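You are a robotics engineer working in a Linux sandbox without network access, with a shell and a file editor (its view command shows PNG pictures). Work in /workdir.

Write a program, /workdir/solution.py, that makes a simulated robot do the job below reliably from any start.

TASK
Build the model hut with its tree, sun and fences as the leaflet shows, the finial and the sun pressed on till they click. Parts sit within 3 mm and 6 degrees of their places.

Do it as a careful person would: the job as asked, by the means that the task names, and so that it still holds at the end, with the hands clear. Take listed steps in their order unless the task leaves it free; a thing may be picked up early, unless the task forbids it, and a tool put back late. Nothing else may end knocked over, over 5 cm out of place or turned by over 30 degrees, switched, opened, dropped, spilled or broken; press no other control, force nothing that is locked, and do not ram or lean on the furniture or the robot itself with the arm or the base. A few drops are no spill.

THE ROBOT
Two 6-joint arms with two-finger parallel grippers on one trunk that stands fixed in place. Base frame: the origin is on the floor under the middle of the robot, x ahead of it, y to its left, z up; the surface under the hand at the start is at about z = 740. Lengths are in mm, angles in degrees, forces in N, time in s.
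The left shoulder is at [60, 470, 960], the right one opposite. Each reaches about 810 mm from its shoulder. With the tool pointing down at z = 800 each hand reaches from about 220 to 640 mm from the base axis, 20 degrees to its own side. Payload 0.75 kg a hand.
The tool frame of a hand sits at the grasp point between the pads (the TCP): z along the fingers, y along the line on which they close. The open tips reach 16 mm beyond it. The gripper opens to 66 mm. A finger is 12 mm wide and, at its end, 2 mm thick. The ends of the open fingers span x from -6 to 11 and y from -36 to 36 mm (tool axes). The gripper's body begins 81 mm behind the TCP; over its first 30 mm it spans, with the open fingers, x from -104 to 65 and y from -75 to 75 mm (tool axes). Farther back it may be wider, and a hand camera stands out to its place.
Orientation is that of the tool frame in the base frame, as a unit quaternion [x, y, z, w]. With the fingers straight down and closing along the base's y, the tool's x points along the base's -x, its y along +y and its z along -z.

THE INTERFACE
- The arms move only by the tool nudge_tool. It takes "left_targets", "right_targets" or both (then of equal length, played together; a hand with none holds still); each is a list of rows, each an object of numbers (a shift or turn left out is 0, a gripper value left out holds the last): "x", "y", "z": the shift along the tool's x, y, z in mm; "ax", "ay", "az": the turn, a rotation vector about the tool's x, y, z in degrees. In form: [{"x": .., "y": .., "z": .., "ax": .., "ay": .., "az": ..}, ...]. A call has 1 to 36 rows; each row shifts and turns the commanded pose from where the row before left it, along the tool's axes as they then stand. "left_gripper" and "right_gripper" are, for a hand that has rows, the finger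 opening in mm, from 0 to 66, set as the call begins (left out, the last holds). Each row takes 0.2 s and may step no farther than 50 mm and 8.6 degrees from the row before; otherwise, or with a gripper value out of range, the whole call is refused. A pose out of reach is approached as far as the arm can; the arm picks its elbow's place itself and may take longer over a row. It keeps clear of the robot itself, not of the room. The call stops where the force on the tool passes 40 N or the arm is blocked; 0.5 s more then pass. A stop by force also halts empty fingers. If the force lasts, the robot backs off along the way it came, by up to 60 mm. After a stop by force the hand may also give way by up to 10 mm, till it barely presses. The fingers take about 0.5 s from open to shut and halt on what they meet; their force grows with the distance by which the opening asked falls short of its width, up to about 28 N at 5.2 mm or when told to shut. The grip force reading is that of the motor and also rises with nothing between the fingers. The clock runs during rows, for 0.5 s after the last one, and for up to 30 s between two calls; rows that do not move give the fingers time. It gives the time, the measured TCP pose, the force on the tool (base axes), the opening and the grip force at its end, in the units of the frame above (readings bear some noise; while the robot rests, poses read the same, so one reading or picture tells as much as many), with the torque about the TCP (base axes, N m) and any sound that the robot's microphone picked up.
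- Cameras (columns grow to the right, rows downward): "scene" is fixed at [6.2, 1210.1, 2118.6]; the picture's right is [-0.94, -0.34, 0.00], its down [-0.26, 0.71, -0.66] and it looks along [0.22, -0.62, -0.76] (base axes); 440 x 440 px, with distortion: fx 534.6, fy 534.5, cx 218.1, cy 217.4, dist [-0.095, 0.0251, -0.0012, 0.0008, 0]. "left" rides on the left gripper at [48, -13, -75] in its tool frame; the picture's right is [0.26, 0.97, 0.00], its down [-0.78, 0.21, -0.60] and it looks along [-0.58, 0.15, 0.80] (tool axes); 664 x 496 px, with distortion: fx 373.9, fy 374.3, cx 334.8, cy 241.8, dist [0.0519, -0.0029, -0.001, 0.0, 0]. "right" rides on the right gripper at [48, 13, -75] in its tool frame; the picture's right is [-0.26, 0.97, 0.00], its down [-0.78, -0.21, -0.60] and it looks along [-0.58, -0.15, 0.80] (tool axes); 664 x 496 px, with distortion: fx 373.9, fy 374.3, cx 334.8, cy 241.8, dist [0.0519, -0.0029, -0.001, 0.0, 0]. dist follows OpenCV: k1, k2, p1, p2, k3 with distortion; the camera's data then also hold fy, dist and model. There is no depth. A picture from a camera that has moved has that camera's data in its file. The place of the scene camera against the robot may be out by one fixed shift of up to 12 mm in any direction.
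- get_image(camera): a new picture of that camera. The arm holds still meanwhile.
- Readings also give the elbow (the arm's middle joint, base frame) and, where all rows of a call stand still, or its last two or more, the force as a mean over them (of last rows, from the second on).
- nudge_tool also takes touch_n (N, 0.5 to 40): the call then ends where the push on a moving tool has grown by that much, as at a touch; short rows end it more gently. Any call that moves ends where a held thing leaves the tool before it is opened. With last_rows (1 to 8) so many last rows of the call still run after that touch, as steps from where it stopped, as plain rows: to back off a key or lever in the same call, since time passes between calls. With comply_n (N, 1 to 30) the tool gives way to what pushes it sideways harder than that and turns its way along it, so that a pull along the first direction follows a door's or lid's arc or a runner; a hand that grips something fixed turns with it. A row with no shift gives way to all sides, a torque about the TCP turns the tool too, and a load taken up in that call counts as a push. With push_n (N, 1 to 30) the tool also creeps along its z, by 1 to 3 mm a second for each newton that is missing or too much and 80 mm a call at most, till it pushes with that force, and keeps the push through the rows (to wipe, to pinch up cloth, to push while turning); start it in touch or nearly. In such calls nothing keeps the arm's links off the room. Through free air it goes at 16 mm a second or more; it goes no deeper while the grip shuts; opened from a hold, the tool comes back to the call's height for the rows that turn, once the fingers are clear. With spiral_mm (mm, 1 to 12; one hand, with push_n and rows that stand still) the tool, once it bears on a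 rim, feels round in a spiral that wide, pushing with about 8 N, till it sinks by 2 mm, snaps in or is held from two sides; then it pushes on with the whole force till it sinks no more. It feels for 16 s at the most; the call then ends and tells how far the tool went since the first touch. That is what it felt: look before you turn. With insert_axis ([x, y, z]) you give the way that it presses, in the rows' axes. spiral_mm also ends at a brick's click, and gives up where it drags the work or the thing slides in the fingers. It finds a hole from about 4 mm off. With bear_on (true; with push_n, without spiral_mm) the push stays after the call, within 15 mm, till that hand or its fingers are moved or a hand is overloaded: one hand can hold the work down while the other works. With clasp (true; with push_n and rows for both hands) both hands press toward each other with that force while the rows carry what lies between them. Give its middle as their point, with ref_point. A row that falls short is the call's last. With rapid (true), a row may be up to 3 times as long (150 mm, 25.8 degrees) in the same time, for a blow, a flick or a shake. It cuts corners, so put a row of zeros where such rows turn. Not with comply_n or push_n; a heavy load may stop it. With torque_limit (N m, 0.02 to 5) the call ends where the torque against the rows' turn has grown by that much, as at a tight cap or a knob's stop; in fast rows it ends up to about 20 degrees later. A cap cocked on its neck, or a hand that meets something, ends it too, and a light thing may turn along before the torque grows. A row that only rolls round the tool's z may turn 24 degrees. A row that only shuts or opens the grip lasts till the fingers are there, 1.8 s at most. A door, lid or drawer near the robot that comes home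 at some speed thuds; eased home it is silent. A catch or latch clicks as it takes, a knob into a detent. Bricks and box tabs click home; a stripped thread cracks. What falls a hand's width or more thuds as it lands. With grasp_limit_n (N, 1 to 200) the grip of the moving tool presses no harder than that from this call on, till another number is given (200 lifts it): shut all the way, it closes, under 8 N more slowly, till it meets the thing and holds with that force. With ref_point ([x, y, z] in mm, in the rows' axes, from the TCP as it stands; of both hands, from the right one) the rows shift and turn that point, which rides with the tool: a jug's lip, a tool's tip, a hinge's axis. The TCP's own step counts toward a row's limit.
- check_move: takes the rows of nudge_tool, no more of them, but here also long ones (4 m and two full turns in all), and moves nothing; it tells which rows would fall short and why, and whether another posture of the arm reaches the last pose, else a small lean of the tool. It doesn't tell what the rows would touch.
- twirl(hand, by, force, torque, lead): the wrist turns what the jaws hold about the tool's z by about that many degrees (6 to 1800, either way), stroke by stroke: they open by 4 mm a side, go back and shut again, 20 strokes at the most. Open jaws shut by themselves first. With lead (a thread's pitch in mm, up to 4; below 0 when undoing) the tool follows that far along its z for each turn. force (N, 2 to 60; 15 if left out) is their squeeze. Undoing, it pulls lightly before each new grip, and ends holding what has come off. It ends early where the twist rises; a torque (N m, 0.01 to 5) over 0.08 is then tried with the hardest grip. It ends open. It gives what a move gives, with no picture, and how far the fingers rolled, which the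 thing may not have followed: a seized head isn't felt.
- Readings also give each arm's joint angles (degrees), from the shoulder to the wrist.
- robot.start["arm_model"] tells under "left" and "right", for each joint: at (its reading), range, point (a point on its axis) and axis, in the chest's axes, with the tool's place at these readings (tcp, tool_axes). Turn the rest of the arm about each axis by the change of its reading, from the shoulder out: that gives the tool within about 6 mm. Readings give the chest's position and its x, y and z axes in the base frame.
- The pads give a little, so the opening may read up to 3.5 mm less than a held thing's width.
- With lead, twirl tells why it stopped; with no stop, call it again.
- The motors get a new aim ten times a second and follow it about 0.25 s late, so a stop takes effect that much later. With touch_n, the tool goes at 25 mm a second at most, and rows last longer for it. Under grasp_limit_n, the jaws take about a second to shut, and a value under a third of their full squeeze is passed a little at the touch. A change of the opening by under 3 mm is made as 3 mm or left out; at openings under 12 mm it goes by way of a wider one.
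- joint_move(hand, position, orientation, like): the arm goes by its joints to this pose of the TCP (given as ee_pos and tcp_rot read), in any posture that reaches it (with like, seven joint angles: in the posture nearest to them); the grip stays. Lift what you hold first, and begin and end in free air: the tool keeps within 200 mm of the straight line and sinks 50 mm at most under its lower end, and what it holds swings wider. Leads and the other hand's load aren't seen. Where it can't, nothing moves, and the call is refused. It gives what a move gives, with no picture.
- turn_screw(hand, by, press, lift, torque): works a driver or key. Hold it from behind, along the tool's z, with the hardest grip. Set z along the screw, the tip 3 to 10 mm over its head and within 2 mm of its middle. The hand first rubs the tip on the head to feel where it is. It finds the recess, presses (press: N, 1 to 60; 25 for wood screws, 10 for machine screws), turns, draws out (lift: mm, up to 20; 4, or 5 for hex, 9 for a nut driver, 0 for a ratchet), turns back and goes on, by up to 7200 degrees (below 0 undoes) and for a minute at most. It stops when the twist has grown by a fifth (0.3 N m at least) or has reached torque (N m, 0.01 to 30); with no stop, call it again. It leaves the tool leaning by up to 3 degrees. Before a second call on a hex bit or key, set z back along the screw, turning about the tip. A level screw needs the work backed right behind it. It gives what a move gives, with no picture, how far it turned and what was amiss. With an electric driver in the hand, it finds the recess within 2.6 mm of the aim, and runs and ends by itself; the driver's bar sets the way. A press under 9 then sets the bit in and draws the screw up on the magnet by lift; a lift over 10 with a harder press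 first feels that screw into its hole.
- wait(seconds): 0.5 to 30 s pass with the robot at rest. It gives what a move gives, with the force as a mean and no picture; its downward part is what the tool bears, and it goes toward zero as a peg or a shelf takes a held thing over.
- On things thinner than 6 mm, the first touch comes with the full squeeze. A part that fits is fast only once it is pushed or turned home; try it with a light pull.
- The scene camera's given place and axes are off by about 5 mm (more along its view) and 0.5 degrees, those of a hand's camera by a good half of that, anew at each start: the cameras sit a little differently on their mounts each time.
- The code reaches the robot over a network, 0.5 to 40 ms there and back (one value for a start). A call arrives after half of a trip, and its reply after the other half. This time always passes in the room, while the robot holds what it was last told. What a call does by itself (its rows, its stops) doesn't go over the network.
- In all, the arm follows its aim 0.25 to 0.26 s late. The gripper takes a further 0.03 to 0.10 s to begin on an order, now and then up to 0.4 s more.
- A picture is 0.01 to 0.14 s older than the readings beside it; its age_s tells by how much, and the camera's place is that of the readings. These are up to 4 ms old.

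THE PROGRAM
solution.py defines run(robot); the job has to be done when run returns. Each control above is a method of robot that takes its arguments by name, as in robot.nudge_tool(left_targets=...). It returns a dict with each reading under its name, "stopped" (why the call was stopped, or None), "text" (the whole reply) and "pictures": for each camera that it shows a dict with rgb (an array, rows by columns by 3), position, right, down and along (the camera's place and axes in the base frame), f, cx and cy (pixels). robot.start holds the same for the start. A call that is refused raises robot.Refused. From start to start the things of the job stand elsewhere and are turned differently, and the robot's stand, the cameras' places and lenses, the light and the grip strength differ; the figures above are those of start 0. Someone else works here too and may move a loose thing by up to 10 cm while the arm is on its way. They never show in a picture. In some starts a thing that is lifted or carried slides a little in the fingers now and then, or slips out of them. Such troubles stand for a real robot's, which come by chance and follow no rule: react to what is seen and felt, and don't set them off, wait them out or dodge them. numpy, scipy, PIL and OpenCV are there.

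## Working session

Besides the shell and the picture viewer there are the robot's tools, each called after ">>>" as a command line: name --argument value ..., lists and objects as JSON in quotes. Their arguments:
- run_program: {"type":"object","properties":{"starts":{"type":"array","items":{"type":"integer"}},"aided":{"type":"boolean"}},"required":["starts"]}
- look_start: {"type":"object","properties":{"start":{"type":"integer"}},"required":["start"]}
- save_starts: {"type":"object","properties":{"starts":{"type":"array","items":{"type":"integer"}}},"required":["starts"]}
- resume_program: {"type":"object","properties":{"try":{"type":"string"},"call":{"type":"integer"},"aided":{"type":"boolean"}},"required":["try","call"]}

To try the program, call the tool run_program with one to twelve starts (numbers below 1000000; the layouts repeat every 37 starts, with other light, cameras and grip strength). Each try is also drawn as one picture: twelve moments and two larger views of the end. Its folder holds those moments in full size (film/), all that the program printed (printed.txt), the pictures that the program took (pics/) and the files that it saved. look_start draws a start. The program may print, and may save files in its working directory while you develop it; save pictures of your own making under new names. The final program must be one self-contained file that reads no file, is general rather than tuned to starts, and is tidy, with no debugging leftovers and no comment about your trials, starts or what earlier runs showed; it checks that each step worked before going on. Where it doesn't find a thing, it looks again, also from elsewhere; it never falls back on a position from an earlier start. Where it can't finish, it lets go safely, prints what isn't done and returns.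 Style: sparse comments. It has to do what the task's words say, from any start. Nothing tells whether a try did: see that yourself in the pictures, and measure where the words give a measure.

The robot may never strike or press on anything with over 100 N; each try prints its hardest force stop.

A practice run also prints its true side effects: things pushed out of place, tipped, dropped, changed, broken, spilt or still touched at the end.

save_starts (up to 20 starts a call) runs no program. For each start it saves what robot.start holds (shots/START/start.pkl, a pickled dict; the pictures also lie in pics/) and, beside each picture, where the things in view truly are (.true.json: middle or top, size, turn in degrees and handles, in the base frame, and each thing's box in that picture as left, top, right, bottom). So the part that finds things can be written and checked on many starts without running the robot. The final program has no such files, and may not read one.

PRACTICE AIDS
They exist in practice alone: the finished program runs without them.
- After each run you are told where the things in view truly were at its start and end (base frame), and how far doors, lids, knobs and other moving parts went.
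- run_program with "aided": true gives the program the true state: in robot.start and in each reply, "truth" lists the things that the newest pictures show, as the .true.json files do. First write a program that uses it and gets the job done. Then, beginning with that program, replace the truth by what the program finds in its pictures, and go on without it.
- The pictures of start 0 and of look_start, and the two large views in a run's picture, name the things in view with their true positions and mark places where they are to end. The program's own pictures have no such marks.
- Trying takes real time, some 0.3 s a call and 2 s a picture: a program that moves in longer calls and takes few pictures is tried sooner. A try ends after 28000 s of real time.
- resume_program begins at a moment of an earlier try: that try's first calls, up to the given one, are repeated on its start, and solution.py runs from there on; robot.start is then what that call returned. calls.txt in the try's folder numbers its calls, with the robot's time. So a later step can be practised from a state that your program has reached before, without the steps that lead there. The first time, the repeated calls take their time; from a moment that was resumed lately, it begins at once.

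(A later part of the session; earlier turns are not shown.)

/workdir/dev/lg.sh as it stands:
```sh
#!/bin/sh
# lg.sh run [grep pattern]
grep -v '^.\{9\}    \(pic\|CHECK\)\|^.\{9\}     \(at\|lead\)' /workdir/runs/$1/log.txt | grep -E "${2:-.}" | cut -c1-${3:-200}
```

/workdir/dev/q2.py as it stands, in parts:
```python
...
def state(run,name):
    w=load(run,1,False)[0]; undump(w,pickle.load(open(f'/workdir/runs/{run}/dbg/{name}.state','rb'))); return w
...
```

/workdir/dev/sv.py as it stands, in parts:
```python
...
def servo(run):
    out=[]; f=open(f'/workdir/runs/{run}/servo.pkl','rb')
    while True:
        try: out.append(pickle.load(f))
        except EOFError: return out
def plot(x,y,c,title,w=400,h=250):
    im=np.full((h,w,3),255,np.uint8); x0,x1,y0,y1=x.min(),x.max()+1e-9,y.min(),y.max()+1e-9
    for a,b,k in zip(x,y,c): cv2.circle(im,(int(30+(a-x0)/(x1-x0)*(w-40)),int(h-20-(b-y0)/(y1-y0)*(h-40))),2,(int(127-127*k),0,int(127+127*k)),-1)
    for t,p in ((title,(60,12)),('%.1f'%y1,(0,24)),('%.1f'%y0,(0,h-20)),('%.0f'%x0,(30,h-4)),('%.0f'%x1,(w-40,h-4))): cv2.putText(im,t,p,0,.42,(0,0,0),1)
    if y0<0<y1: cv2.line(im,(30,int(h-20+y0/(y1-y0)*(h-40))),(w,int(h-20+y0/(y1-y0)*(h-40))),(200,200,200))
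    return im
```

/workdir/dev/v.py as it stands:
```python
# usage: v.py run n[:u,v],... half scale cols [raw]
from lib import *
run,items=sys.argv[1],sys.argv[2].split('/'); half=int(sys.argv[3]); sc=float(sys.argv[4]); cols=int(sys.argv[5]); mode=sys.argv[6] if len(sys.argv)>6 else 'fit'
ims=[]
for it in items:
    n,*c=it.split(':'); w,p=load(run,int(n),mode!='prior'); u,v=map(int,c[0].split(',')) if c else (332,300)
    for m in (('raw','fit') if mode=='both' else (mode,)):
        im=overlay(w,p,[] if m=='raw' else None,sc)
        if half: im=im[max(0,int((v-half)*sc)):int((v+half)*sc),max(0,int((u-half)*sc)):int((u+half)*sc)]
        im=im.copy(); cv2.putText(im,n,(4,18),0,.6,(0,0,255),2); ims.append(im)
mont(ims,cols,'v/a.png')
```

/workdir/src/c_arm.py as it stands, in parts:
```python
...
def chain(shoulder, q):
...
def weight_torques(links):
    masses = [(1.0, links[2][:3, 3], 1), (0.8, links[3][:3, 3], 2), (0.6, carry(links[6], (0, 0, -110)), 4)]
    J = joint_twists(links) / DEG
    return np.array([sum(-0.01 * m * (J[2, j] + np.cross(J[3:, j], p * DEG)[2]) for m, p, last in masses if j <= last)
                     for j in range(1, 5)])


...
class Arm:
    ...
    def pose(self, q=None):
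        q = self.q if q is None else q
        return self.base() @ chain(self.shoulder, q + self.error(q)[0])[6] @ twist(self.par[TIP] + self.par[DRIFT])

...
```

View /workdir/runs/026_start10/film.png

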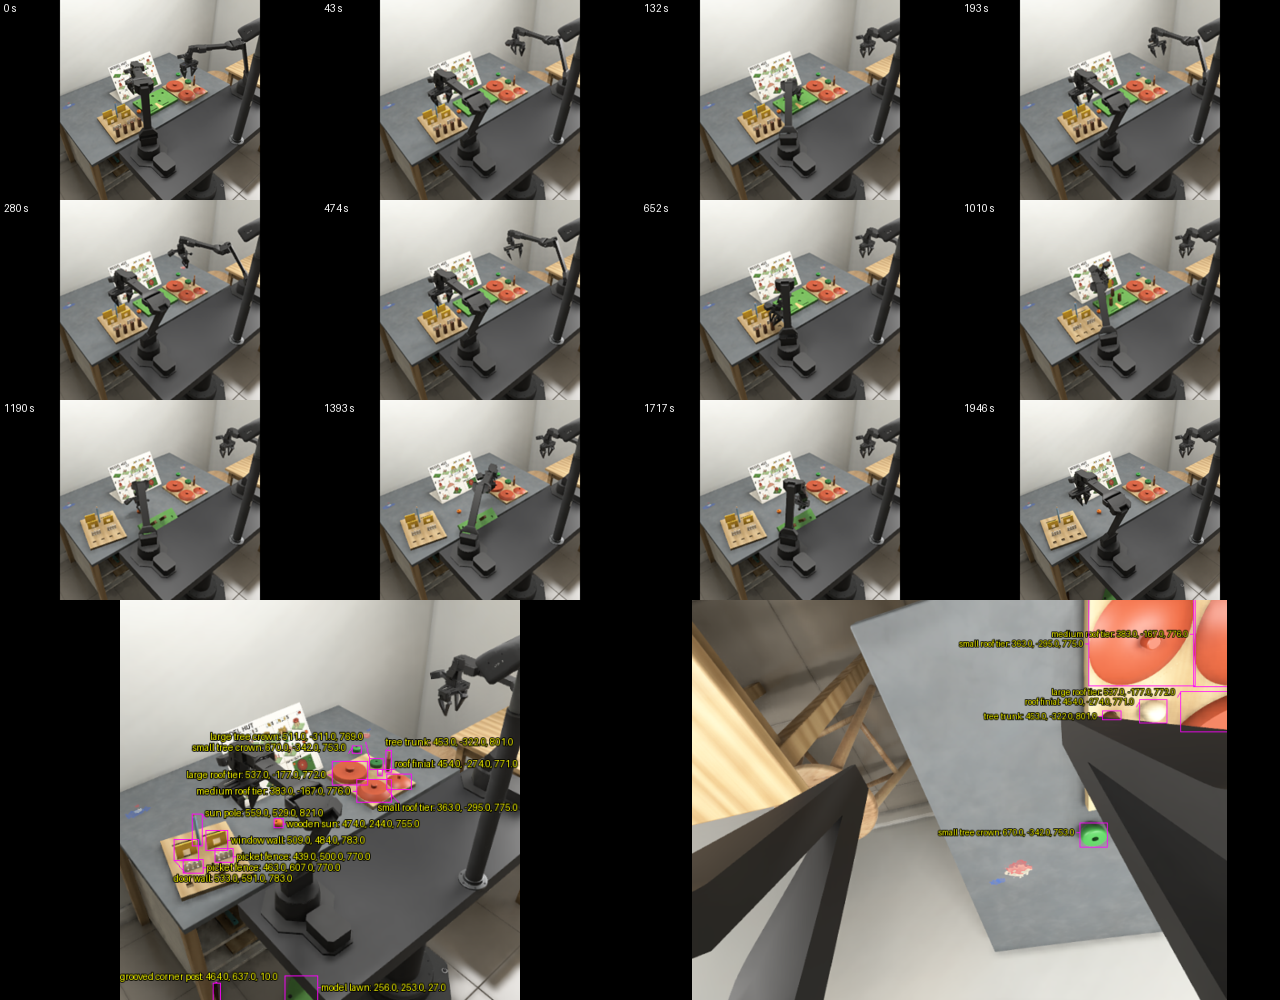

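```bash
cd /workdir; cat dev/sv.py | head -30; cat dev/q2.py; awk '$1>=37 && $1<=59' runs/026_start10/log.txt | cut -c1-200; awk '$1>=530 && $1<=565' runs/026_start10/log.txt | cut -c1-220
```

```text
from lib import *
def servo(run):
    out=[]; f=open(f'/workdir/runs/{run}/servo.pkl','rb')
    while True:
        try: out.append(pickle.load(f))
        except EOFError: return out
def plot(x,y,c,title,w=400,h=250):
    im=np.full((h,w,3),255,np.uint8); x0,x1,y0,y1=x.min(),x.max()+1e-9,y.min(),y.max()+1e-9
    for a,b,k in zip(x,y,c): cv2.circle(im,(int(30+(a-x0)/(x1-x0)*(w-40)),int(h-20-(b-y0)/(y1-y0)*(h-40))),2,(int(127-127*k),0,int(127+127*k)),-1)
    for t,p in ((title,(60,12)),('%.1f'%y1,(0,24)),('%.1f'%y0,(0,h-20)),('%.0f'%x0,(30,h-4)),('%.0f'%x1,(w-40,h-4))): cv2.putText(im,t,p,0,.42,(0,0,0),1)
    if y0<0<y1: cv2.line(im,(30,int(h-20+y0/(y1-y0)*(h-40))),(w,int(h-20+y0/(y1-y0)*(h-40))),(200,200,200))
    return im
from lib import *
def state(run,name):
    w=load(run,1,False)[0]; undump(w,pickle.load(open(f'/workdir/runs/{run}/dbg/{name}.state','rb'))); return w
if __name__=='__main__':
  for run,c in (('022_start1',308),('022_start2',366)):
    w=state(run,c)
    for arm in w.arms:
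        O=Obstacles(w,arm,[None],floor=TABLE+45); q=arm.joints(frame((300,470*arm.sign,1060),DOWN))
        print(arm.side,arm.q,arm.pose()[:3,3],O.gap(arm.balls()),Obstacles(w,arm,alone=True).gap(arm.balls()),q)
        print([round(O.gap(arm.balls(x)),1) for x in np.linspace(arm.q,q,12)])
        try: print(np.array(route(w,arm,q,66)))
        except Trouble as e: print(e)
  37  126    pic 17 l law:92 tra:100 tra:96
  37  136 EXAMINE sun True [472. 256. 755.] [474.9 258.4 769.1] yaw -13 tilt 152.2 pic 17
  37  141 SLIDE [493.  79. 766.] yaw -89 tilt 0.0 to [363.  69. 766.] yaw -89 tilt 0.0
  39  149    pic 18 l law:99
  43  152    pic 19 l law:99
  49  157    pic 20 l law:99
  55  163    pic 21 l law:98
  59  167 TROUBLE the fingers missed the sockets | slide_lawn < bring_lawn pic 21
  59  167    CHECKPOINT trouble1 call 59
  59  168 SURVEY 2 pic 22
 530  959     at [ 2.02  1.96 45.26  0.51 -0.4   0.21] err [2.02 1.96 6.73] F [1.7, -1.7, 4.3]
 531  960     at [ 1.5   0.96 34.35  0.14 -0.16  0.02] err [1.5  0.96 3.1 ] F [-3.5, 1.3, 2.3]
 532  962     at [ 2.37  2.19 26.48  0.36 -0.42  0.2 ] err [2.37 2.19 6.12] F [1.0, -1.0, 5.3]
 533  964     at [ 2.61  1.44 20.2   0.39 -0.5  -0.12] err [2.61 1.44 7.73] F [1.5, -0.6, 6.0]
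 534  965     at [ 2.55  3.08 14.43  0.63 -0.83  0.24] err [ 2.55  3.08 13.23] F [-2.4, 2.5, 10.1]
 534  965  ENTER pw False [1. 1.] [3.5 0. ] [ 2.55  3.08 14.43  0.63 -0.83  0.24]
 534  965 TROUBLE the plain wall does not go in | mate < fill pic 141
 534  965    CHECKPOINT trouble6 call 534
 539  974 PUT AWAY plain wall
 540  975    pic 142 l law:100 tra:98 pw:99
 542  985    pic 143 l pw:47
 542  985    pic 143 l pw:90
 544  989 REPLY stopped in row 4 (left hand): the force on the tool passed its limit at 40 N (the readings are from after the stop); the commanded pose is now the measured one ["left joints allow a turn about the tool's 
 544  989 TROUBLE the arm was stopped | checked < settle < set_down < put_away < clear_hands pic 143
 544  989    CHECKPOINT trouble6 call 544
 544  989 PUT AWAY plain wall
 545  989    pic 144 l pw:22
 545  990    pic 144 l pw:68
 545  990    pic 144 l pw:77
 547  999    pic 145 l pw:45
 547  999    pic 145 l pw:81
 549 1002 REPLY stopped in row 4 (left hand): the force on the tool passed its limit at 44 N (the readings are from after the stop); the commanded pose is now the measured one ["left joints allow a turn about the tool's 
 549 1002 TROUBLE the arm was stopped | checked < settle < set_down < put_away < clear_hands pic 145
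 549 1002    CHECKPOINT trouble6 call 549
 549 1002 PUT AWAY plain wall
 550 1003    pic 146 l pw:30
 550 1003    pic 146 l pw:62
 550 1003    pic 146 l pw:86
 552 1022 REPLY stopped in row 14 (left hand): the force on the tool passed its limit at 46 N (the readings are from after the stop); the commanded pose is now the measured one ["left joints allow a turn about the tool's
 552 1022 TROUBLE the arm was stopped | checked < reaches < travel < set_down < put_away < clear_hands pic 146
 552 1022    CHECKPOINT trouble6 call 552
 552 1022 PUT AWAY plain wall
 553 1023    pic 147 l tra:10 pw:11
 553 1024    pic 147 l tra:13 pw:62
 553 1024    pic 147 l tra:11 pw:57
 556 1039    pic 148 l pw:20
 556 1039    pic 148 l pw:61
 556 1039    pic 148 l pw:61
 563 1049    pic 149 l pw:12
 563 1049    pic 149 l pw:12
 563 1049    pic 149 l pw:14
 563 1049  set down
 563 1049 SURVEY 7 pic 150
```

```bash
cd /workdir; python dev/v.py 026_start10 19/141/142/143/144/145/146/147 332 0.62 3 fit >/dev/null; cat > /tmp/a.py <<'EOF'
import sys; sys.path.insert(0,'/workdir/dev')
from sv import *
from q2 import state
S=servo('026_start10'); w=state('026_start10',59); a=w.arms[0]
for s in S:
    if 38<=s['call']<=59: print(s['call'], a.pose(s['path'][-1])[:3,3], a.pose(s['q'])[:3,3]-a.pose(s['path'][-1])[:3,3], s['q']-s['path'][-1], s['F'], s['m'])
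print(a.q)
w=state('026_start10',544); a=w.arms[0]
for s in S:
    if 534<=s['call']<=563: print(s['call'], s['arm'], a.pose(s['path'][-1])[:3,3], a.pose(s['q'])[:3,3], s['q'], s['F'], len(s['path']))
EOF
python /tmp/a.py
```

```text
38 [471.15 100.27 810.15] [ 1.32 -0.29 -0.23] [-0.05  0.33 -0.6   0.36  0.3   0.12] [-10.5, 10.9, 1.2] [ 0.03  0.49  0.13 -0.08  0.02 -0.12]
40 [471.19 108.01 795.  ] [-0.73  1.23 -5.12] [-0.06  0.56 -0.06  0.34 -0.01 -0.36] [11.5, -10.5, -2.4] [-0.01  0.72 -0.29  0.17  0.23 -0.04]
41 [471.19 108.01 795.  ] [ 0.08  1.32 -2.11] [ 0.14  0.19  0.07 -0.09 -0.03  0.04] [11.0, -9.1, -2.8] [-0.05  1.11 -0.34  0.41  0.23 -0.29]
42 [471.19 108.01 795.  ] [-0.8  -0.29 -1.51] [-0.02  0.16  0.02 -0.18 -0.03  0.03] [0.7, 1.0, -5.3] [ 0.05  1.24 -0.29  0.35  0.21 -0.27]
44 [470.9  108.2  780.81] [ 0.85 -1.03  5.66] [-0.   -0.65  0.11 -0.08  0.02  0.3 ] [0.0, -0.6, 2.9] [ 0.03  1.35 -0.27  0.23  0.19 -0.25]
45 [471.09  99.71 780.81] [ 2.07 -1.18  6.85] [ 0.07 -0.65 -0.11 -0.08  0.1   0.38] [-9.8, 8.6, 1.6] [ 0.03  1.35 -0.27  0.23  0.19 -0.25]
46 [471.15  97.11 772.37] [ 3.06 -2.23 10.55] [ 0.08 -0.9  -0.36 -0.12  0.31  0.08] [-11.9, 10.9, 6.3] [ 0.03  1.35 -0.27  0.23  0.19 -0.25]
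47 [474.21  94.87 797.93] [ 0.18 -0.32 -0.61] [-0.07  0.28 -0.42  0.16  0.31 -0.09] [-1.6, 1.9, -5.3] [ 0.03  1.35 -0.27  0.23  0.19 -0.25]
48 [470.9  108.2  794.81] [-0.02  0.41  0.89] [ 0.1  -0.04 -0.1  -0.2   0.3   0.26] [11.6, -10.0, -3.3] [-0.01  1.55 -0.57  0.34  0.4  -0.31]
50 [470.77 108.22 780.79] [ 0.9  -1.24  5.58] [-0.02 -0.82  0.49 -0.11 -0.52  0.1 ] [1.4, -1.2, 3.3] [ 0.06  1.52 -0.64  0.2   0.61 -0.12]
51 [470.96  99.72 780.79] [ 1.9  -1.29  6.96] [ 0.01 -0.74  0.04  0.04 -0.07 -0.07] [-9.5, 9.1, 2.5] [ 0.06  1.52 -0.64  0.2   0.61 -0.12]
52 [471.02  97.13 772.35] [ 2.21 -3.13 10.45] [-0.17 -1.03 -0.09  0.24  0.01 -0.2 ] [-11.6, 12.0, 6.2] [ 0.06  1.52 -0.64  0.2   0.61 -0.12]
53 [473.23  93.99 797.81] [-0.4  -1.71 -0.12] [-0.24  0.16 -0.28  0.25  0.05 -0.29] [3.4, -3.2, -4.4] [ 0.06  1.52 -0.64  0.2   0.61 -0.12]
54 [470.77 108.22 794.79] [0.03 0.63 0.58] [ 0.01 -0.38  0.63  0.1  -0.63  0.08] [11.7, -9.2, -3.6] [-0.11  1.63 -0.84  0.38  0.64 -0.33]
56 [470.77 108.26 780.84] [ 2.56 -0.07  6.73] [ 0.22 -0.77  0.15 -0.2  -0.12  0.25] [-8.0, 7.4, 3.4] [-0.11  1.36 -0.39  0.45  0.21 -0.27]
57 [470.97  99.76 780.84] [1.97 0.05 6.62] [ 0.19 -0.75  0.14 -0.16  0.05  0.2 ] [-10.2, 9.3, 2.5] [-0.11  1.36 -0.39  0.45  0.21 -0.27]
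58 [471.03  97.16 772.41] [ 2.66 -1.1  10.43] [ 0.19 -1.   -0.14 -0.29  0.36 -0.09] [-11.3, 11.5, 6.3] [-0.11  1.36 -0.39  0.45  0.21 -0.27]
59 [473.69  96.06 797.84] [-0.5  -0.43 -0.1 ] [-0.03 -0.21  0.45 -0.1  -0.47 -0.09] [3.6, -1.9, -4.7] [-0.11  1.36 -0.39  0.45  0.21 -0.27]
[-43.31  51.93  57.84   0.75  68.52 -44.84]
534 left [554.54 106.57 832.08] [556.86 104.94 845.25] [-27.33  51.16  58.32 -38.84  57.97  81.39] [-2.4, 2.5, 10.1] 5
535 left [556.86 104.94 865.24] [555.99 104.55 857.14] [-27.44  50.35  57.36 -37.84  59.68  79.31] [1.2, -1.7, -6.4] 4
536 left [555.99 104.55 877.14] [556.79 104.12 876.92] [-27.46  48.95  56.15 -36.98  61.5   77.56] [-1.5, 0.1, -5.6] 4
537 left [556.79 104.12 896.92] [557.39 104.1  898.81] [-27.4   47.49  54.74 -36.34  63.54  75.87] [-0.4, -0.5, -5.0] 4
538 left [557.39 104.09 918.81] [557.95 104.67 918.79] [-27.33  46.66  52.4  -35.43  66.26  73.83] [-0.7, 0.0, -5.4] 4
539 right [ 289.05  463.76 1060.16] [ 288.82  462.2  1061.57] [  0.99 -22.97 112.96  -4.33  92.13   0.22] [7.1, 1.1, 2.9] 19
541 left [310.15  89.79 830.2 ] [317.36  86.06 841.29] [-46.77  46.52  67.06 -24.15  90.79 138.3 ] [6.2, -4.7, 4.7] 15
543 left [309.05  89.68 807.7 ] [322.74  86.93 831.68] [-44.82  52.6   60.41 -28.08  97.59 139.4 ] [3.6, 6.5, 20.5] 3
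544 left [309.05  89.68 807.7 ] [314.7   85.96 825.51] [-45.52  53.01  61.27 -28.31  97.29 139.53] [2.8, -3.2, 2.4] 3
546 left [317.76 128.77 829.38] [302.97 120.06 828.2 ] [-42.57  48.52  72.18 -30.03  95.9  145.5 ] [10.8, -17.8, 4.3] 4
548 left [317.64 128.32 808.75] [308.18 116.61 831.99] [-41.72  53.08  65.48 -32.73 103.08 143.64] [-15.7, 1.2, 30.7] 2
549 left [317.64 128.32 808.75] [308.22 115.23 832.7 ] [-41.76  53.11  65.31 -33.02 103.08 143.47] [-0.1, -1.2, 2.0] 3
552 left [436.36 337.47 845.  ] [427.87 351.21 874.72] [ -38.31   36.64   89.3    40.5    93.71 -140.74] [2.6, -1.7, -2.4] 50
555 left [302.85  90.07 826.58] [314.88 105.82 808.64] [-46.51  48.99  69.36 -20.96  89.7  133.73] [-6.6, 6.5, 2.9] 44
557 left [302.1   89.98 803.76] [313.81 101.09 804.98] [-46.7   49.77  68.73 -21.78  89.36 132.76] [-8.0, 17.3, 12.6] 2
558 left [302.1   89.98 803.76] [304.86  90.31 804.49] [-47.77  50.17  68.38 -23.55  88.98 133.69] [-4.4, 13.8, 12.0] 2
559 left [302.1   89.98 803.76] [304.46  90.51 804.3 ] [-47.8   50.24  68.33 -23.53  89.11 134.11] [6.9, 1.1, 12.0] 1
560 left [302.1   89.98 798.26] [303.55  90.99 803.89] [-47.87  50.17  68.57 -23.46  89.03 134.19] [4.6, 5.4, 19.0] 5
562 left [303.79  88.87 837.68] [294.72  87.58 826.66] [-48.94  48.18  68.05 -23.67  92.26 132.46] [-1.5, 1.2, -5.3] 6
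```

View /workdir/v/a.png

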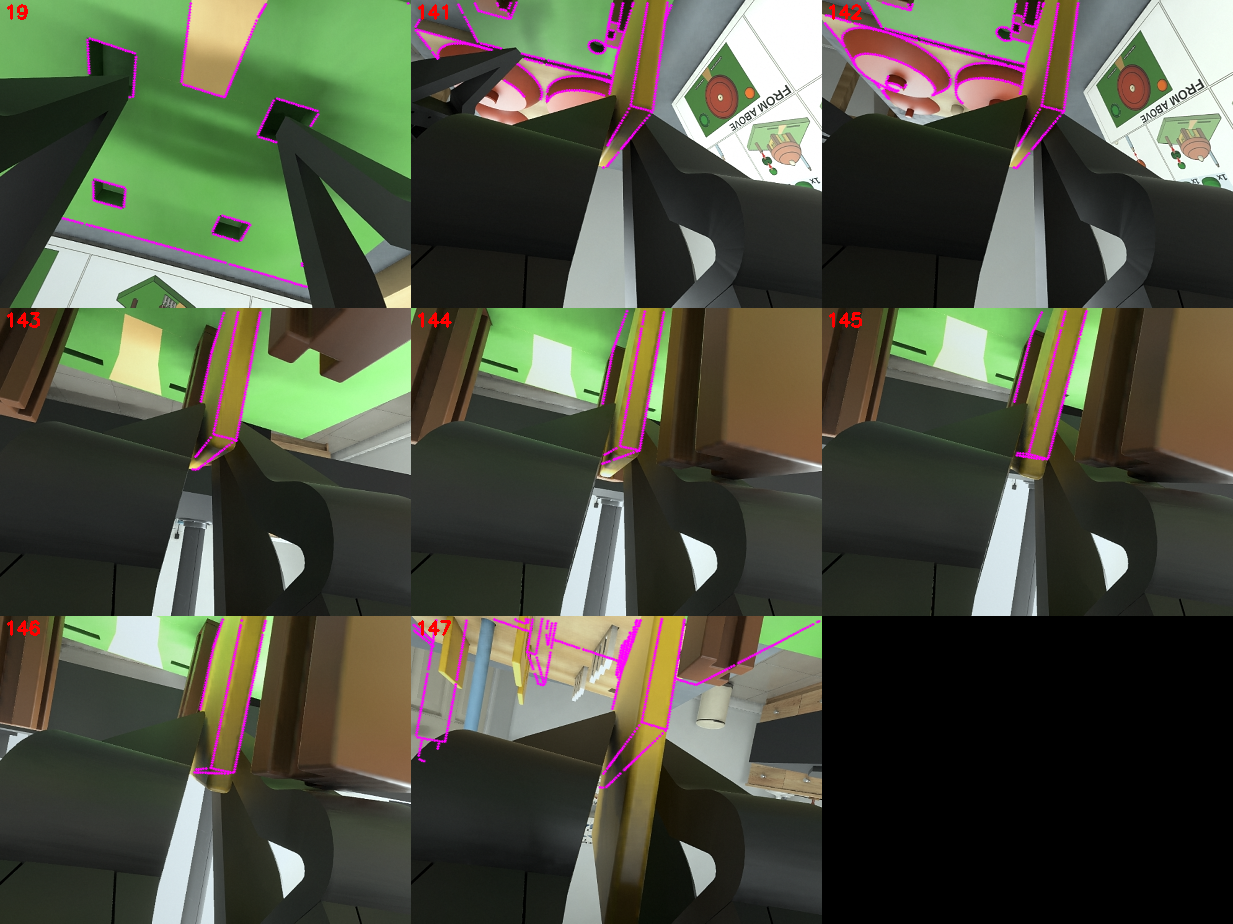

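```bash
cd /workdir; cat > /tmp/a.py <<'EOF'
import sys; sys.path.insert(0,'/workdir/dev')
from sv import *
import glob,os
runs=[os.path.basename(r) for r in sorted(glob.glob('/workdir/runs/02[36]*'))]
for run in runs:
    S=servo(run)
    for side in ('left','right'):
        line='%-12s %s'%(run,side[0])
        for j in (0,1,2,3,4,5):
            up=[];dn=[]
            for s in S:
                if s['arm']!=side or s['lead'] is not None or not s['done'] or not s['rest']: continue
                d=s['path'][-1][j]-(s['path'][-2][j] if len(s['path'])>1 else s['q0'][j]); mv=s['q'][j]-s['q0'][j]
                if abs(s['side'][j])<1 or mv*s['side'][j]<0.1: continue
                (up if s['side'][j]>0 else dn).append(s['q'][j]-s['aim'][j])
            line+=' | %5.2f±%.2f %5.2f±%.2f'%(np.median(up),np.std(up),np.median(dn),np.std(dn))
        print(line)
EOF
python /tmp/a.py
```

```text
023_start13  l | -2.21±1.59  0.14±1.48 | -0.17±0.50  2.03±0.61 | -0.46±0.58  0.34±0.71 | -0.58±0.57 -0.21±0.47 | -0.23±0.52  0.18±0.47 |  0.03±0.48  0.29±0.51
023_start13  r | -0.00±0.20  0.20±0.38 | -0.20±0.44  1.55±0.82 | -0.70±0.55 -0.15±0.67 | -0.27±0.46  0.57±0.61 | -0.11±0.48  0.46±0.41 |  0.11±0.47  0.35±0.48
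023_start3   l | -0.31±0.52  0.03±0.31 | -0.61±0.40  1.57±0.60 | -0.36±0.59  0.17±0.58 | -0.37±0.74  0.35±0.59 | -0.13±0.39  0.27±0.37 | -0.21±0.46  0.12±0.55
023_start3   r | -0.02±0.24  0.19±0.67 | -0.36±0.50  1.65±0.87 | -0.56±1.10 -0.18±0.91 |  0.03±0.76  0.89±1.05 | -0.47±0.80  0.03±0.58 | -0.22±0.80  0.10±0.68
023_start4   l | -0.21±0.39 -0.01±0.34 | -0.28±0.40  1.89±0.68 | -0.37±0.67  0.36±0.72 | -0.26±0.52 -0.12±0.46 | -0.22±0.49  0.13±0.39 | -0.11±0.32  0.15±0.39
023_start4   r | -0.13±0.11 -0.01±0.55 | -0.40±0.27  1.47±0.78 |  0.00±0.45  0.69±0.56 | -0.02±0.52  0.80±0.66 | -0.57±0.41 -0.13±0.37 | -0.19±0.58  0.20±0.53
023_start6   l | -0.15±0.36  0.08±0.38 | -0.61±0.39  1.45±0.61 | -0.60±0.61  0.32±0.61 | -0.67±0.63  0.12±0.58 | -0.05±0.40  0.39±0.40 | -0.10±0.58  0.22±0.60
023_start6   r | -0.12±0.29 -0.05±1.38 | -0.96±1.04  0.72±1.44 | -0.12±1.24  0.46±1.14 |  0.34±1.04  1.00±1.34 | -0.40±0.82  0.21±0.60 | -0.42±0.89 -0.11±0.91
026_start10  l | -0.05±0.43  0.17±0.25 | -0.66±0.63  1.67±0.93 | -0.32±0.45  0.28±0.55 | -0.23±0.74  0.07±0.58 | -0.22±0.45  0.26±0.33 | -0.22±0.54  0.03±0.62
026_start10  r | -0.20±0.34 -0.10±0.54 | -0.12±0.71  1.35±0.52 | -0.57±0.30  0.14±0.53 |  0.40±0.31  0.81±0.40 | -0.08±0.34  0.39±0.32 | -0.64±0.42 -0.25±0.51
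026_start11  l | -0.01±0.34  0.25±0.20 | -0.36±0.32  1.55±0.52 | -0.45±0.47  0.30±0.41 | -0.08±0.57  0.34±0.48 | -0.22±0.33  0.10±0.33 |  0.05±0.41  0.36±0.46
026_start11  r | -0.13±0.16 -0.13±0.65 | -0.59±0.37  1.14±0.84 | -0.48±0.46 -0.01±0.49 |  0.14±0.64  0.80±0.58 |  0.14±0.46  0.62±0.39 | -0.57±0.54 -0.25±0.63
026_start12  l |  0.00±0.33  0.18±0.18 | -0.38±0.28  1.75±0.67 | -0.23±0.49  0.42±0.52 | -0.34±0.48 -0.12±0.50 | -0.15±0.34  0.21±0.31 | -0.04±0.45  0.25±0.44
026_start12  r | -0.04±0.24  0.11±0.49 | -0.24±0.28  2.03±0.79 | -0.29±0.57  0.29±0.44 |  0.16±0.45  0.66±0.63 | -0.34±0.37  0.07±0.34 | -0.22±0.54  0.00±0.47
026_start16  l | -0.10±0.34  0.09±0.21 | -0.37±0.38  1.78±0.55 | -0.51±0.35  0.10±0.54 | -0.86±0.45 -0.40±0.40 |  0.24±0.39  0.63±0.33 |  0.03±0.45  0.43±0.48
026_start16  r | -0.11±0.13  0.09±0.53 | -0.41±0.31  1.68±0.69 |  0.03±0.41  0.64±0.52 | -0.13±0.51  0.85±0.70 | -0.52±0.43 -0.12±0.31 | -0.29±0.59  0.03±0.46
026_start18  l | -0.59±0.39 -0.29±0.36 | -0.17±0.50  2.09±0.91 | -0.22±0.80  0.45±0.97 | -0.30±0.55 -0.00±0.57 | -0.78±0.61 -0.36±0.52 | -0.65±0.75 -0.29±0.60
026_start18  r | -0.20±0.16 -0.15±0.56 | -0.40±0.38  1.58±0.85 | -0.34±0.64  0.08±0.61 |  0.10±0.62  0.56±0.65 | -0.30±0.46  0.25±0.43 | -0.22±0.51  0.14±0.50
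026_start7   l |  0.06±0.34  0.27±0.20 | -0.52±0.54  1.59±0.67 | -0.37±0.43  0.43±0.49 | -0.48±0.70 -0.23±0.55 | -0.30±0.35  0.07±0.31 | -0.03±0.53  0.25±0.55
026_start7   r |  0.02±0.18  0.08±0.39 | -0.58±0.51  1.04±0.84 | -0.31±0.43  0.24±0.55 | -0.29±0.57  0.40±0.64 |  0.02±0.54  0.38±0.49 | -0.17±0.45  0.22±0.50
```

```bash
cd /workdir; cat > /tmp/a.py <<'EOF'
import sys; sys.path.insert(0,'/workdir/dev')
from sv import *
import glob,os
runs=[os.path.basename(r) for r in sorted(glob.glob('/workdir/runs/02[36]*'))]
rows={j:[] for j in range(6)}
for ri,run in enumerate(runs):
    S=servo(run)
    for side in ('left','right'):
        sh=np.array([60,470 if side=='left' else -470,960.])
        T=[s for s in S if s['arm']==side]
        for a,b in zip(T,T[1:]):
            if any(s['lead'] is not None or not s['done'] or not s['rest'] for s in (a,b)): continue
            if np.abs(b['q']-a['q']).max()>4 or np.abs(a['q']-a['q0']).max()>8: continue
            load=np.r_[0,weight_torques(chain(sh,b['q'])),0]
            for j in range(6):
                if a['side'][j]*b['side'][j]==-1 and all((s['q'][j]-s['q0'][j])*s['side'][j]>0.08 for s in (a,b)):
                    rows[j].append((abs(load[j]),-((b['q']-b['aim'])[j]-(a['q']-a['aim'])[j])*b['side'][j],ri,side=='left',b['side'][j]))
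ims=[]
for j in range(6):
    R=np.array(rows[j]); print(j,len(R),R[:,1].mean(),R[:,1].std(),np.polyfit(R[:,0]+1e-6*np.random.rand(len(R)),R[:,1],1))
    ims.append(plot(R[:,0]+(R[:,2] if j in(0,5) else 0),R[:,1],R[:,4],'j%d'%j))
R=np.array(rows[1]); p=np.polyfit(R[:,0],R[:,1],1); res=R[:,1]-np.polyval(p,R[:,0]); print(res.std(),[(r,np.round(res[R[:,2]==i].mean(),2)) for i,r in enumerate(runs)])
cv2.imwrite('/workdir/v/a.png',np.vstack([np.hstack(ims[:3]),np.hstack(ims[3:])]))
EOF
python /tmp/a.py
```

```text
0 170 0.22531728367268003 0.09296456459706193 [-21725.85      0.24]
1 106 1.9870311916714085 0.25080561706234084 [0.06 1.49]
2 641 0.5856211633383197 0.3320554536674303 [-0.08  0.9 ]
3 387 0.06462207205692827 0.19791888024384663 [0.21 0.05]
4 659 0.17272385333681836 0.2799897523386573 [-0.28  0.2 ]
5 473 0.11242910027921438 0.24016218004789738 [-13304.56      0.12]
0.21660800487493165 [('023_start13', np.float64(-0.09)), ('023_start3', np.float64(0.07)), ('023_start4', np.float64(0.03)), ('023_start6', np.float64(-0.01)), ('026_start10', np.float64(-0.04)), ('026_start11', np.float64(-0.06)), ('026_start12', np.float64(0.21)), ('026_start16', np.float64(-0.03)), ('026_start18', np.float64(0.05)), ('026_start7', np.float64(0.0))]
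```

View /workdir/v/a.png

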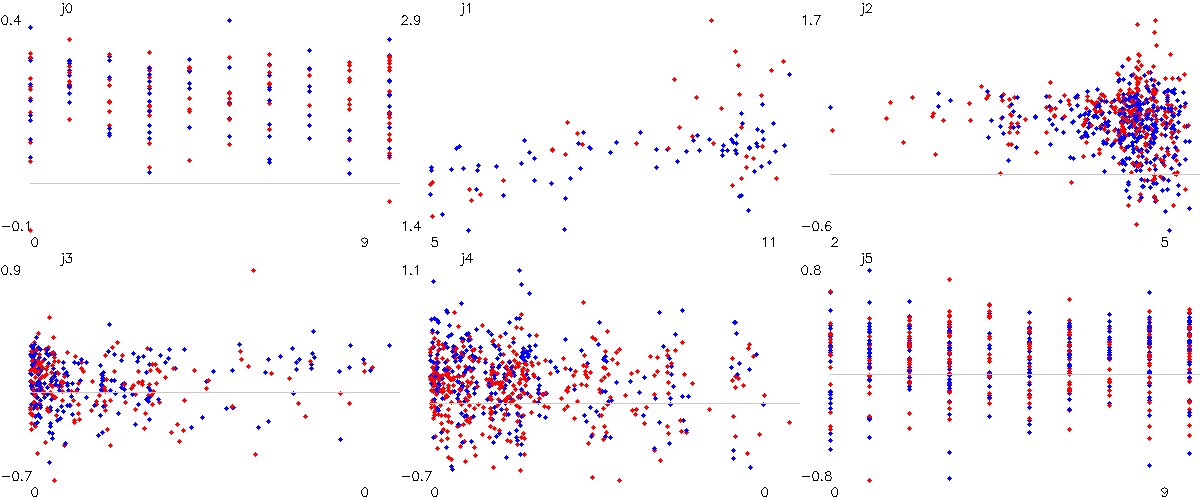

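```bash
cd /workdir; for r in 7 12 16 18; do echo == $r; dev/lg.sh 026_start$r 'TROUBLE|REPLY|EXAMINE|SLIDE|slid|weak|LOCK|INSPECT|PUT' 250; done; cat runs/026*/log.txt | grep ENTER | awk '{print $4,$5}' | sort | uniq -c | tr '\n' ';'
```

```text
== 7
  30   95 EXAMINE small roof True [ 368. -408.  781.] [ 359.1 -422.2  756.7] yaw 1 tilt 18.9 pic 14
  36  121 EXAMINE small crown True [ 648. -432.  766.] [ 653.7 -436.7  739.9] yaw 0 tilt 0.0 pic 17
  43  148 EXAMINE sun True [440. 552. 767.] [446.2 553.3 770.4] yaw 175 tilt 164.9 pic 20
  43  156 SLIDE [520.   12.8 766. ] yaw -94 tilt 0.0 to [370.   12.8 766. ] yaw -94 tilt 0.0
  67  192  slid [367.9  11.8 766. ] yaw -93 tilt 0.0
 391  730 REPLY stopped in row 9 (right hand): the held thing left the tool; the commanded pose is now the measured one ["right joints allow a turn about the tool's z of: [130.0, -220.0]", 'stopped in row 9 (right hand): the held thing left the tool;
 391  730 TROUBLE the medium roof slipped out of the fingers | checked < take < fill pic 88
 421  791 EXAMINE medium roof True [ 388. -224.  771.] [ 379.7 -235.3  757.8] yaw -0 tilt 0.2 pic 102
 429  803 REPLY stopped in row 9 (right hand): the held thing left the tool; the commanded pose is now the measured one ["right joints allow a turn about the tool's z of: [130.0, -220.0]", 'stopped in row 9 (right hand): the held thing left the tool;
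 429  803 TROUBLE the medium roof slipped out of the fingers | checked < take < fill pic 103
 457  865 EXAMINE medium roof True [ 400. -232.  771.] [ 379.3 -231.8  757.9] yaw 0 tilt 0.1 pic 116
 464  880 REPLY stopped in row 9 (right hand): the held thing left the tool; the commanded pose is now the measured one ["right joints allow a turn about the tool's z of: [140.0, -200.0]", 'stopped in row 9 (right hand): the held thing left the tool;
 464  880 TROUBLE the medium roof slipped out of the fingers | checked < take < fill pic 117
 494  943 EXAMINE medium roof True [ 400. -220.  759.] [ 380.8 -227.5  757.7] yaw -0 tilt 0.1 pic 131
 594 1116 REPLY stopped in row 1 (left hand): the held thing left the tool; the commanded pose is now the measured one ["left joints allow a turn about the tool's z of: [170.0, -170.0]", 'stopped in row 1 (left hand): the held thing left the tool; th
 597 1120 LOCK True
 711 1327 EXAMINE sun True [442. 554. 755.] [441.5 554.1 743.6] yaw -1 tilt 0.0 pic 180
 848 1532 TROUBLE the sun does not go in | mate < fill pic 202
 850 1537 PUT AWAY sun
 890 1604 EXAMINE sun True [442. 552. 759.] [442.2 552.  743.6] yaw 15 tilt 0.0 pic 219
1029 1795 TROUBLE the sun does not go in | mate < fill pic 241
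1031 1799 PUT AWAY sun
1070 1877 EXAMINE sun True [304. 198. 758.] [300.2 199.6 770. ] yaw -165 tilt 163.7 pic 258
1093 1928 EXAMINE sun True [368. 284. 771.] [359.3 271.9 772.7] yaw -39 tilt 96.9 pic 265
1116 1975 EXAMINE sun True [514. 470. 773.] [513.8 469.7 757.7] yaw 1 tilt 0.0 pic 272
1161 2042 LOCK True
1243 2185 INSPECT pos:0.14 pos:0.43 pos:0.09 pos:0.14 pw:0.11 pw:0.33 dw:0.25 ww:0.22 lr:1.00 mr:0.97 sr:0.72 fin:0.92 pol:0.49 tru:0.18 lc:0.29 sc:0.22 sun:0.48 fen:0.22 fen:0.14
== 12
  30   80 EXAMINE small roof True [ 352. -400.  769.] [ 338.  -418.8  757.8] yaw 0 tilt 0.1 pic 14
  36  102 EXAMINE small crown True [ 672. -308.  754.] [ 680.7 -310.4  739.8] yaw 0 tilt 0.0 pic 17
  43  122 EXAMINE sun True [460. 496. 767.] [466.4 498.1 757.7] yaw -1 tilt 0.0 pic 20
  43  130 SLIDE [471.3   2.9 766. ] yaw -78 tilt 0.0 to [361.3   2.9 766. ] yaw -85 tilt 0.0
  64  153 TROUBLE the fingers missed the sockets | slide_lawn < bring_lawn pic 24
  85  190 SLIDE [471.5   2.9 766. ] yaw -78 tilt 0.0 to [361.5   2.9 766. ] yaw -85 tilt 0.0
 108  213 TROUBLE the fingers missed the sockets | slide_lawn < bring_lawn pic 38
 129  252 SLIDE [471.7   2.9 766. ] yaw -78 tilt 0.0 to [361.7   2.9 766. ] yaw -85 tilt 0.0
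 151  277 TROUBLE the fingers missed the sockets | slide_lawn < bring_lawn pic 52
 174  328 SLIDE [471.5   2.9 766. ] yaw -78 tilt 0.0 to [361.5   2.9 766. ] yaw -85 tilt 0.0
 213  372  slid [362.3   3.5 766. ] yaw -82 tilt 0.0
 695 1036 LOCK True
 823 1233 EXAMINE sun True [466. 498. 773.] [464.2 497.9 757.5] yaw -1 tilt 0.0 pic 195
 869 1305 LOCK True
 880 1321  weak hold 0.56 pic 207
 956 1464 INSPECT pos:0.12 pos:2.30 pos:0.23 pos:0.18 pw:0.21 pw:0.22 dw:0.27 ww:0.34 lr:0.69 mr:0.79 sr:0.70 fin:0.74 pol:0.33 tru:0.17 lc:0.29 sc:0.12 sun:0.44 fen:0.28 fen:0.17
== 16
  30   95 EXAMINE small roof True [ 364. -384.  769.] [ 349.6 -400.1  758.1] yaw 0 tilt 0.2 pic 14
  36  115 EXAMINE small crown True [ 644. -404.  766.] [ 649.7 -405.   740.3] yaw -0 tilt 0.0 pic 17
  43  134 EXAMINE sun True [428. 564. 755.] [427.5 570.2 740.1] yaw 1 tilt 0.0 pic 20
  43  139 SLIDE [456.2  -2.2 766. ] yaw 162 tilt 0.0 to [406.2  67.8 766. ] yaw 177 tilt 0.0
  67  167  slid [407.6  67.7 766. ] yaw 175 tilt 0.0
 476  791 LOCK True
 530  885 TROUBLE the large crown is not where it was | close_on < take < fill pic 120
 560  936 EXAMINE large crown True [ 548. -324.  775.] [ 550.  -326.   757.7] yaw 0 tilt 0.0 pic 134
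 626 1035 EXAMINE sun True [427. 572. 755.] [426.6 571.5 739.7] yaw 1 tilt 0.0 pic 149
 676 1115 LOCK True
 760 1260 INSPECT pos:0.09 pos:0.09 pos:0.05 pos:0.17 pw:0.08 pw:0.24 dw:0.24 ww:0.40 lr:0.61 mr:0.78 sr:0.89 fin:0.91 pol:0.47 tru:0.12 lc:0.36 sc:0.32 sun:2.91 fen:0.10 fen:0.19
== 18
  30   83 EXAMINE small roof True [ 340. -344.  769.] [ 323.4 -327.7  758.2] yaw 0 tilt 0.2 pic 14
  36  104 EXAMINE small crown True [ 564. -368.  754.] [ 558.7 -358.4  758.7] yaw -2 tilt 27.5 pic 17
  44  132 EXAMINE sun True [524. 344. 767.] [525.1 348.9 757.5] yaw -0 tilt 0.0 pic 20
  44  137 SLIDE [445.7  70.6 766. ] yaw -168 tilt 0.0 to [415.7 130.6 766. ] yaw -168 tilt 0.0
  74  170  slid [414.2 129.4 766. ] yaw -166 tilt 0.0
 341  560 TROUBLE no room for the hand | entries < mate < fill pic 72
 346  569 PUT AWAY plain wall
 695 1113 TROUBLE the finial is not where it was | close_on < take < fill pic 139
 725 1178 EXAMINE finial False [ 468. -240.  776.] [ 433.4 -275.2  758. ] yaw -97 tilt 0.0 pic 153
 731 1196 EXAMINE finial False [ 434. -275.  772.] [ 433.4 -275.1  758. ] yaw -97 tilt 0.0 pic 156
 738 1212 EXAMINE finial False [356. 480. 764.] [ 433.4 -275.1  758. ] yaw -97 tilt 0.0 pic 159
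 744 1227 EXAMINE finial False [256.  52. 752.] [ 433.4 -275.1  758. ] yaw -97 tilt 0.0 pic 161
 751 1246 EXAMINE finial False [ 433. -275.  772.] [ 433.5 -275.1  758. ] yaw -97 tilt 0.0 pic 164
 751 1246 TROUBLE the finial is not to be seen | fill pic 164
 781 1303 EXAMINE finial True [ 468. -240.  776.] [ 466.1 -237.2  758.1] yaw -3 tilt 0.0 pic 178
 831 1381 LOCK True
 930 1524 TROUBLE no room for the hand | entries < mate < fill pic 208
 930 1524 PUT AWAY small crown
 999 1633 EXAMINE sun True [525. 350. 773.] [522.9 350.7 757.5] yaw -0 tilt 0.0 pic 231
1043 1693 LOCK True
1119 1823 INSPECT pos:0.18 pos:0.18 pos:0.16 pos:0.15 pw:0.70 pw:0.24 dw:0.32 ww:0.35 lr:0.44 mr:0.61 sr:0.34 fin:0.44 pol:1.22 tru:0.24 lc:0.14 sc:0.24 sun:2.55 fen:0.12 fen:0.19
      1 dw False;      5 dw True;      6 fen False;     10 fen True;      6 fin False;      5 fin True;      1 lc False;      5 lc True;      1 lr False;      5 lr True;      1 mr False;      5 mr True;      5 pol True;      9 pos False;     24 pos True;     26 pw False;     11 pw True;      5 sc True;      2 sr False;      5 sr True;     20 sun False;      5 sun True;      5 tru True;      1 ww False;      5 ww True;
```

```bash
cd /workdir; for r in 026_start7 026_start11 026_start12 026_start16 026_start18 023_start3 023_start4 023_start6; do echo == $r; dev/lg.sh $r 'ENTER lr True|GAUGE (large roof|pole|sun)' 120 | cut -c11-; done
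```

```text
== 026_start7
 ENTER lr True [0.71 0.71] [0 0] [ 0.93 -0.03  0.83 -0.14  0.17  0.  ]
GAUGE large roof 0.83 [ 1.49  0.02  0.45  0.18  0.25 -0.  ] misfit 0.57 pic 87
GAUGE pole 0.94 [-0.16  0.3   0.65 -0.01  0.01 -0.  ] misfit 0.25 pic 159
GAUGE sun 1.00 [ 0.01  0.25  0.76 -0.02 -0.04 -0.  ] misfit 0.77 pic 278
GAUGE sun 0.99 [ 0.07  0.28  1.01  0.05 -0.07 -0.  ] misfit 0.86 pic 280
GAUGE sun 0.95 [ 0.09 -0.01 -0.32 -0.12 -0.16  0.  ] misfit 0.43 pic 282
== 026_start11
 ENTER lr True [0.71 0.71] [0 0] [-0.36  1.28  1.16  0.2   0.07  0.  ]
GAUGE large roof 0.85 [-0.53 -0.18  0.23  0.02  0.08 -0.  ] misfit 0.17 pic 102
GAUGE pole 0.93 [0.16 0.08 0.3  0.01 0.14 0.  ] misfit 0.15 pic 130
GAUGE sun 1.00 [ 0.35 -0.06  1.56 -0.04 -0.03 -0.  ] misfit 0.76 pic 172
GAUGE sun 1.00 [ 0.33 -0.13  1.89 -0.09 -0.09 -0.  ] misfit 0.87 pic 174
GAUGE sun 1.00 [-0.   -0.15  0.69 -0.24 -0.06 -0.  ] misfit 0.51 pic 176
== 026_start12
 ENTER lr True [0.71 0.71] [0 0] [-1.33  1.45  0.72  0.43  0.58  0.  ]
GAUGE large roof 0.74 [ 0.28  0.42  0.44  0.33  0.22 -0.  ] misfit 0.34 pic 132
GAUGE pole 0.90 [-0.08  0.2   0.45  0.06  0.07  0.  ] misfit 0.15 pic 172
GAUGE sun 0.96 [ 0.04  0.1   1.44 -0.08 -0.02  0.  ] misfit 0.73 pic 201
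GAUGE sun 0.98 [-0.31 -0.06  1.72 -0.14 -0.    0.  ] misfit 0.83 pic 203
GAUGE sun 1.00 [-0.38 -0.71  0.51 -0.28  0.04  0.  ] misfit 0.45 pic 205
== 026_start16
 ENTER lr True [0.71 0.71] [0 0] [-1.04  0.79  0.39 -0.07  0.04 -0.  ]
GAUGE large roof 0.81 [-0.29  0.93  0.28 -0.07  0.52 -0.  ] misfit 0.31 pic 81
GAUGE pole 0.84 [-0.31  0.19  0.07 -0.03  0.05  0.  ] misfit 0.11 pic 113
GAUGE sun 1.00 [-0.08  0.14  1.55  0.06 -0.03 -0.  ] misfit 0.69 pic 155
GAUGE sun 0.95 [-0.1   0.21  1.75  0.06 -0.04 -0.  ] misfit 0.77 pic 157
GAUGE sun 0.96 [ 6.49 -8.25  0.84  0.39  0.16 -0.  ] misfit 2.84 pic 159
== 026_start18
 ENTER lr True [0.71 0.71] [0 0] [-0.85 -0.79  0.88 -0.2   0.4  -0.  ]
GAUGE large roof 0.78 [-0.04 -0.24 -0.    0.05 -0.03  0.  ] misfit 0.41 pic 124
GAUGE pole 0.99 [-0.06  0.05  0.22 -0.24  0.    0.  ] misfit 0.15 pic 194
GAUGE sun 0.97 [ 0.2   0.18  1.47 -0.02  0.01 -0.  ] misfit 0.69 pic 237
GAUGE sun 0.98 [ 0.    0.17  1.66 -0.04 -0.01 -0.  ] misfit 0.74 pic 239
GAUGE sun 0.95 [ 2.46  2.48  0.21 -0.08  0.46  0.  ] misfit 1.89 pic 241
== 023_start3
 ENTER lr True [0.71 0.71] [0 0] [ 0.32  0.68  0.67  0.27 -0.16 -0.  ]
GAUGE large roof 0.79 [ 0.19 -0.08  0.65  0.18 -0.27 -0.  ] misfit 0.36 pic 83
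GAUGE pole 0.89 [-0.1   0.09  0.29  0.04  0.08  0.  ] misfit 0.10 pic 122
GAUGE sun 1.00 [-0.09  0.13  1.8  -0.07 -0.09  0.  ] misfit 0.78 pic 177
GAUGE sun 1.00 [-0.16  0.08  1.93 -0.14 -0.08 -0.  ] misfit 0.83 pic 179
GAUGE sun 1.00 [-0.12 -0.33  0.71 -0.27 -0.04 -0.  ] misfit 0.44 pic 181
== 023_start4
 ENTER lr True [0.71 0.71] [0 0] [ 0.24 -0.24  0.34 -0.19 -0.07 -0.  ]
GAUGE large roof 0.78 [ 0.27 -0.27  0.29  0.12  0.11 -0.  ] misfit 0.45 pic 102
GAUGE pole 0.93 [-0.25  0.15  0.12 -0.05  0.11 -0.  ] misfit 0.09 pic 148
GAUGE sun 0.99 [ 0.25  0.01  1.35 -0.01  0.01 -0.  ] misfit 0.61 pic 175
GAUGE sun 0.93 [ 0.37  0.03  1.22 -0.05 -0.02  0.  ] misfit 0.57 pic 177
GAUGE sun 0.98 [ 0.42 -0.24  0.16 -0.12 -0.1   0.  ] misfit 0.23 pic 179
== 023_start6
 ENTER lr True [0.71 0.71] [0 0] [ 0.14 -1.01  1.   -0.2  -0.22 -0.  ]
GAUGE large roof 0.73 [-0.05 -0.53  0.3   0.13  0.08 -0.  ] misfit 0.36 pic 86
GAUGE pole 0.95 [ 0.07  0.1   0.24  0.07 -0.15  0.  ] misfit 0.09 pic 125
GAUGE sun 1.00 [-0.24 -0.16  1.8  -0.05  0.03  0.  ] misfit 0.81 pic 180
GAUGE sun 1.00 [-0.04 -0.05  2.   -0.08  0.03  0.  ] misfit 0.87 pic 182
GAUGE sun 1.00 [ 0.11  0.25  0.64 -0.12  0.03  0.  ] misfit 0.42 pic 184
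```

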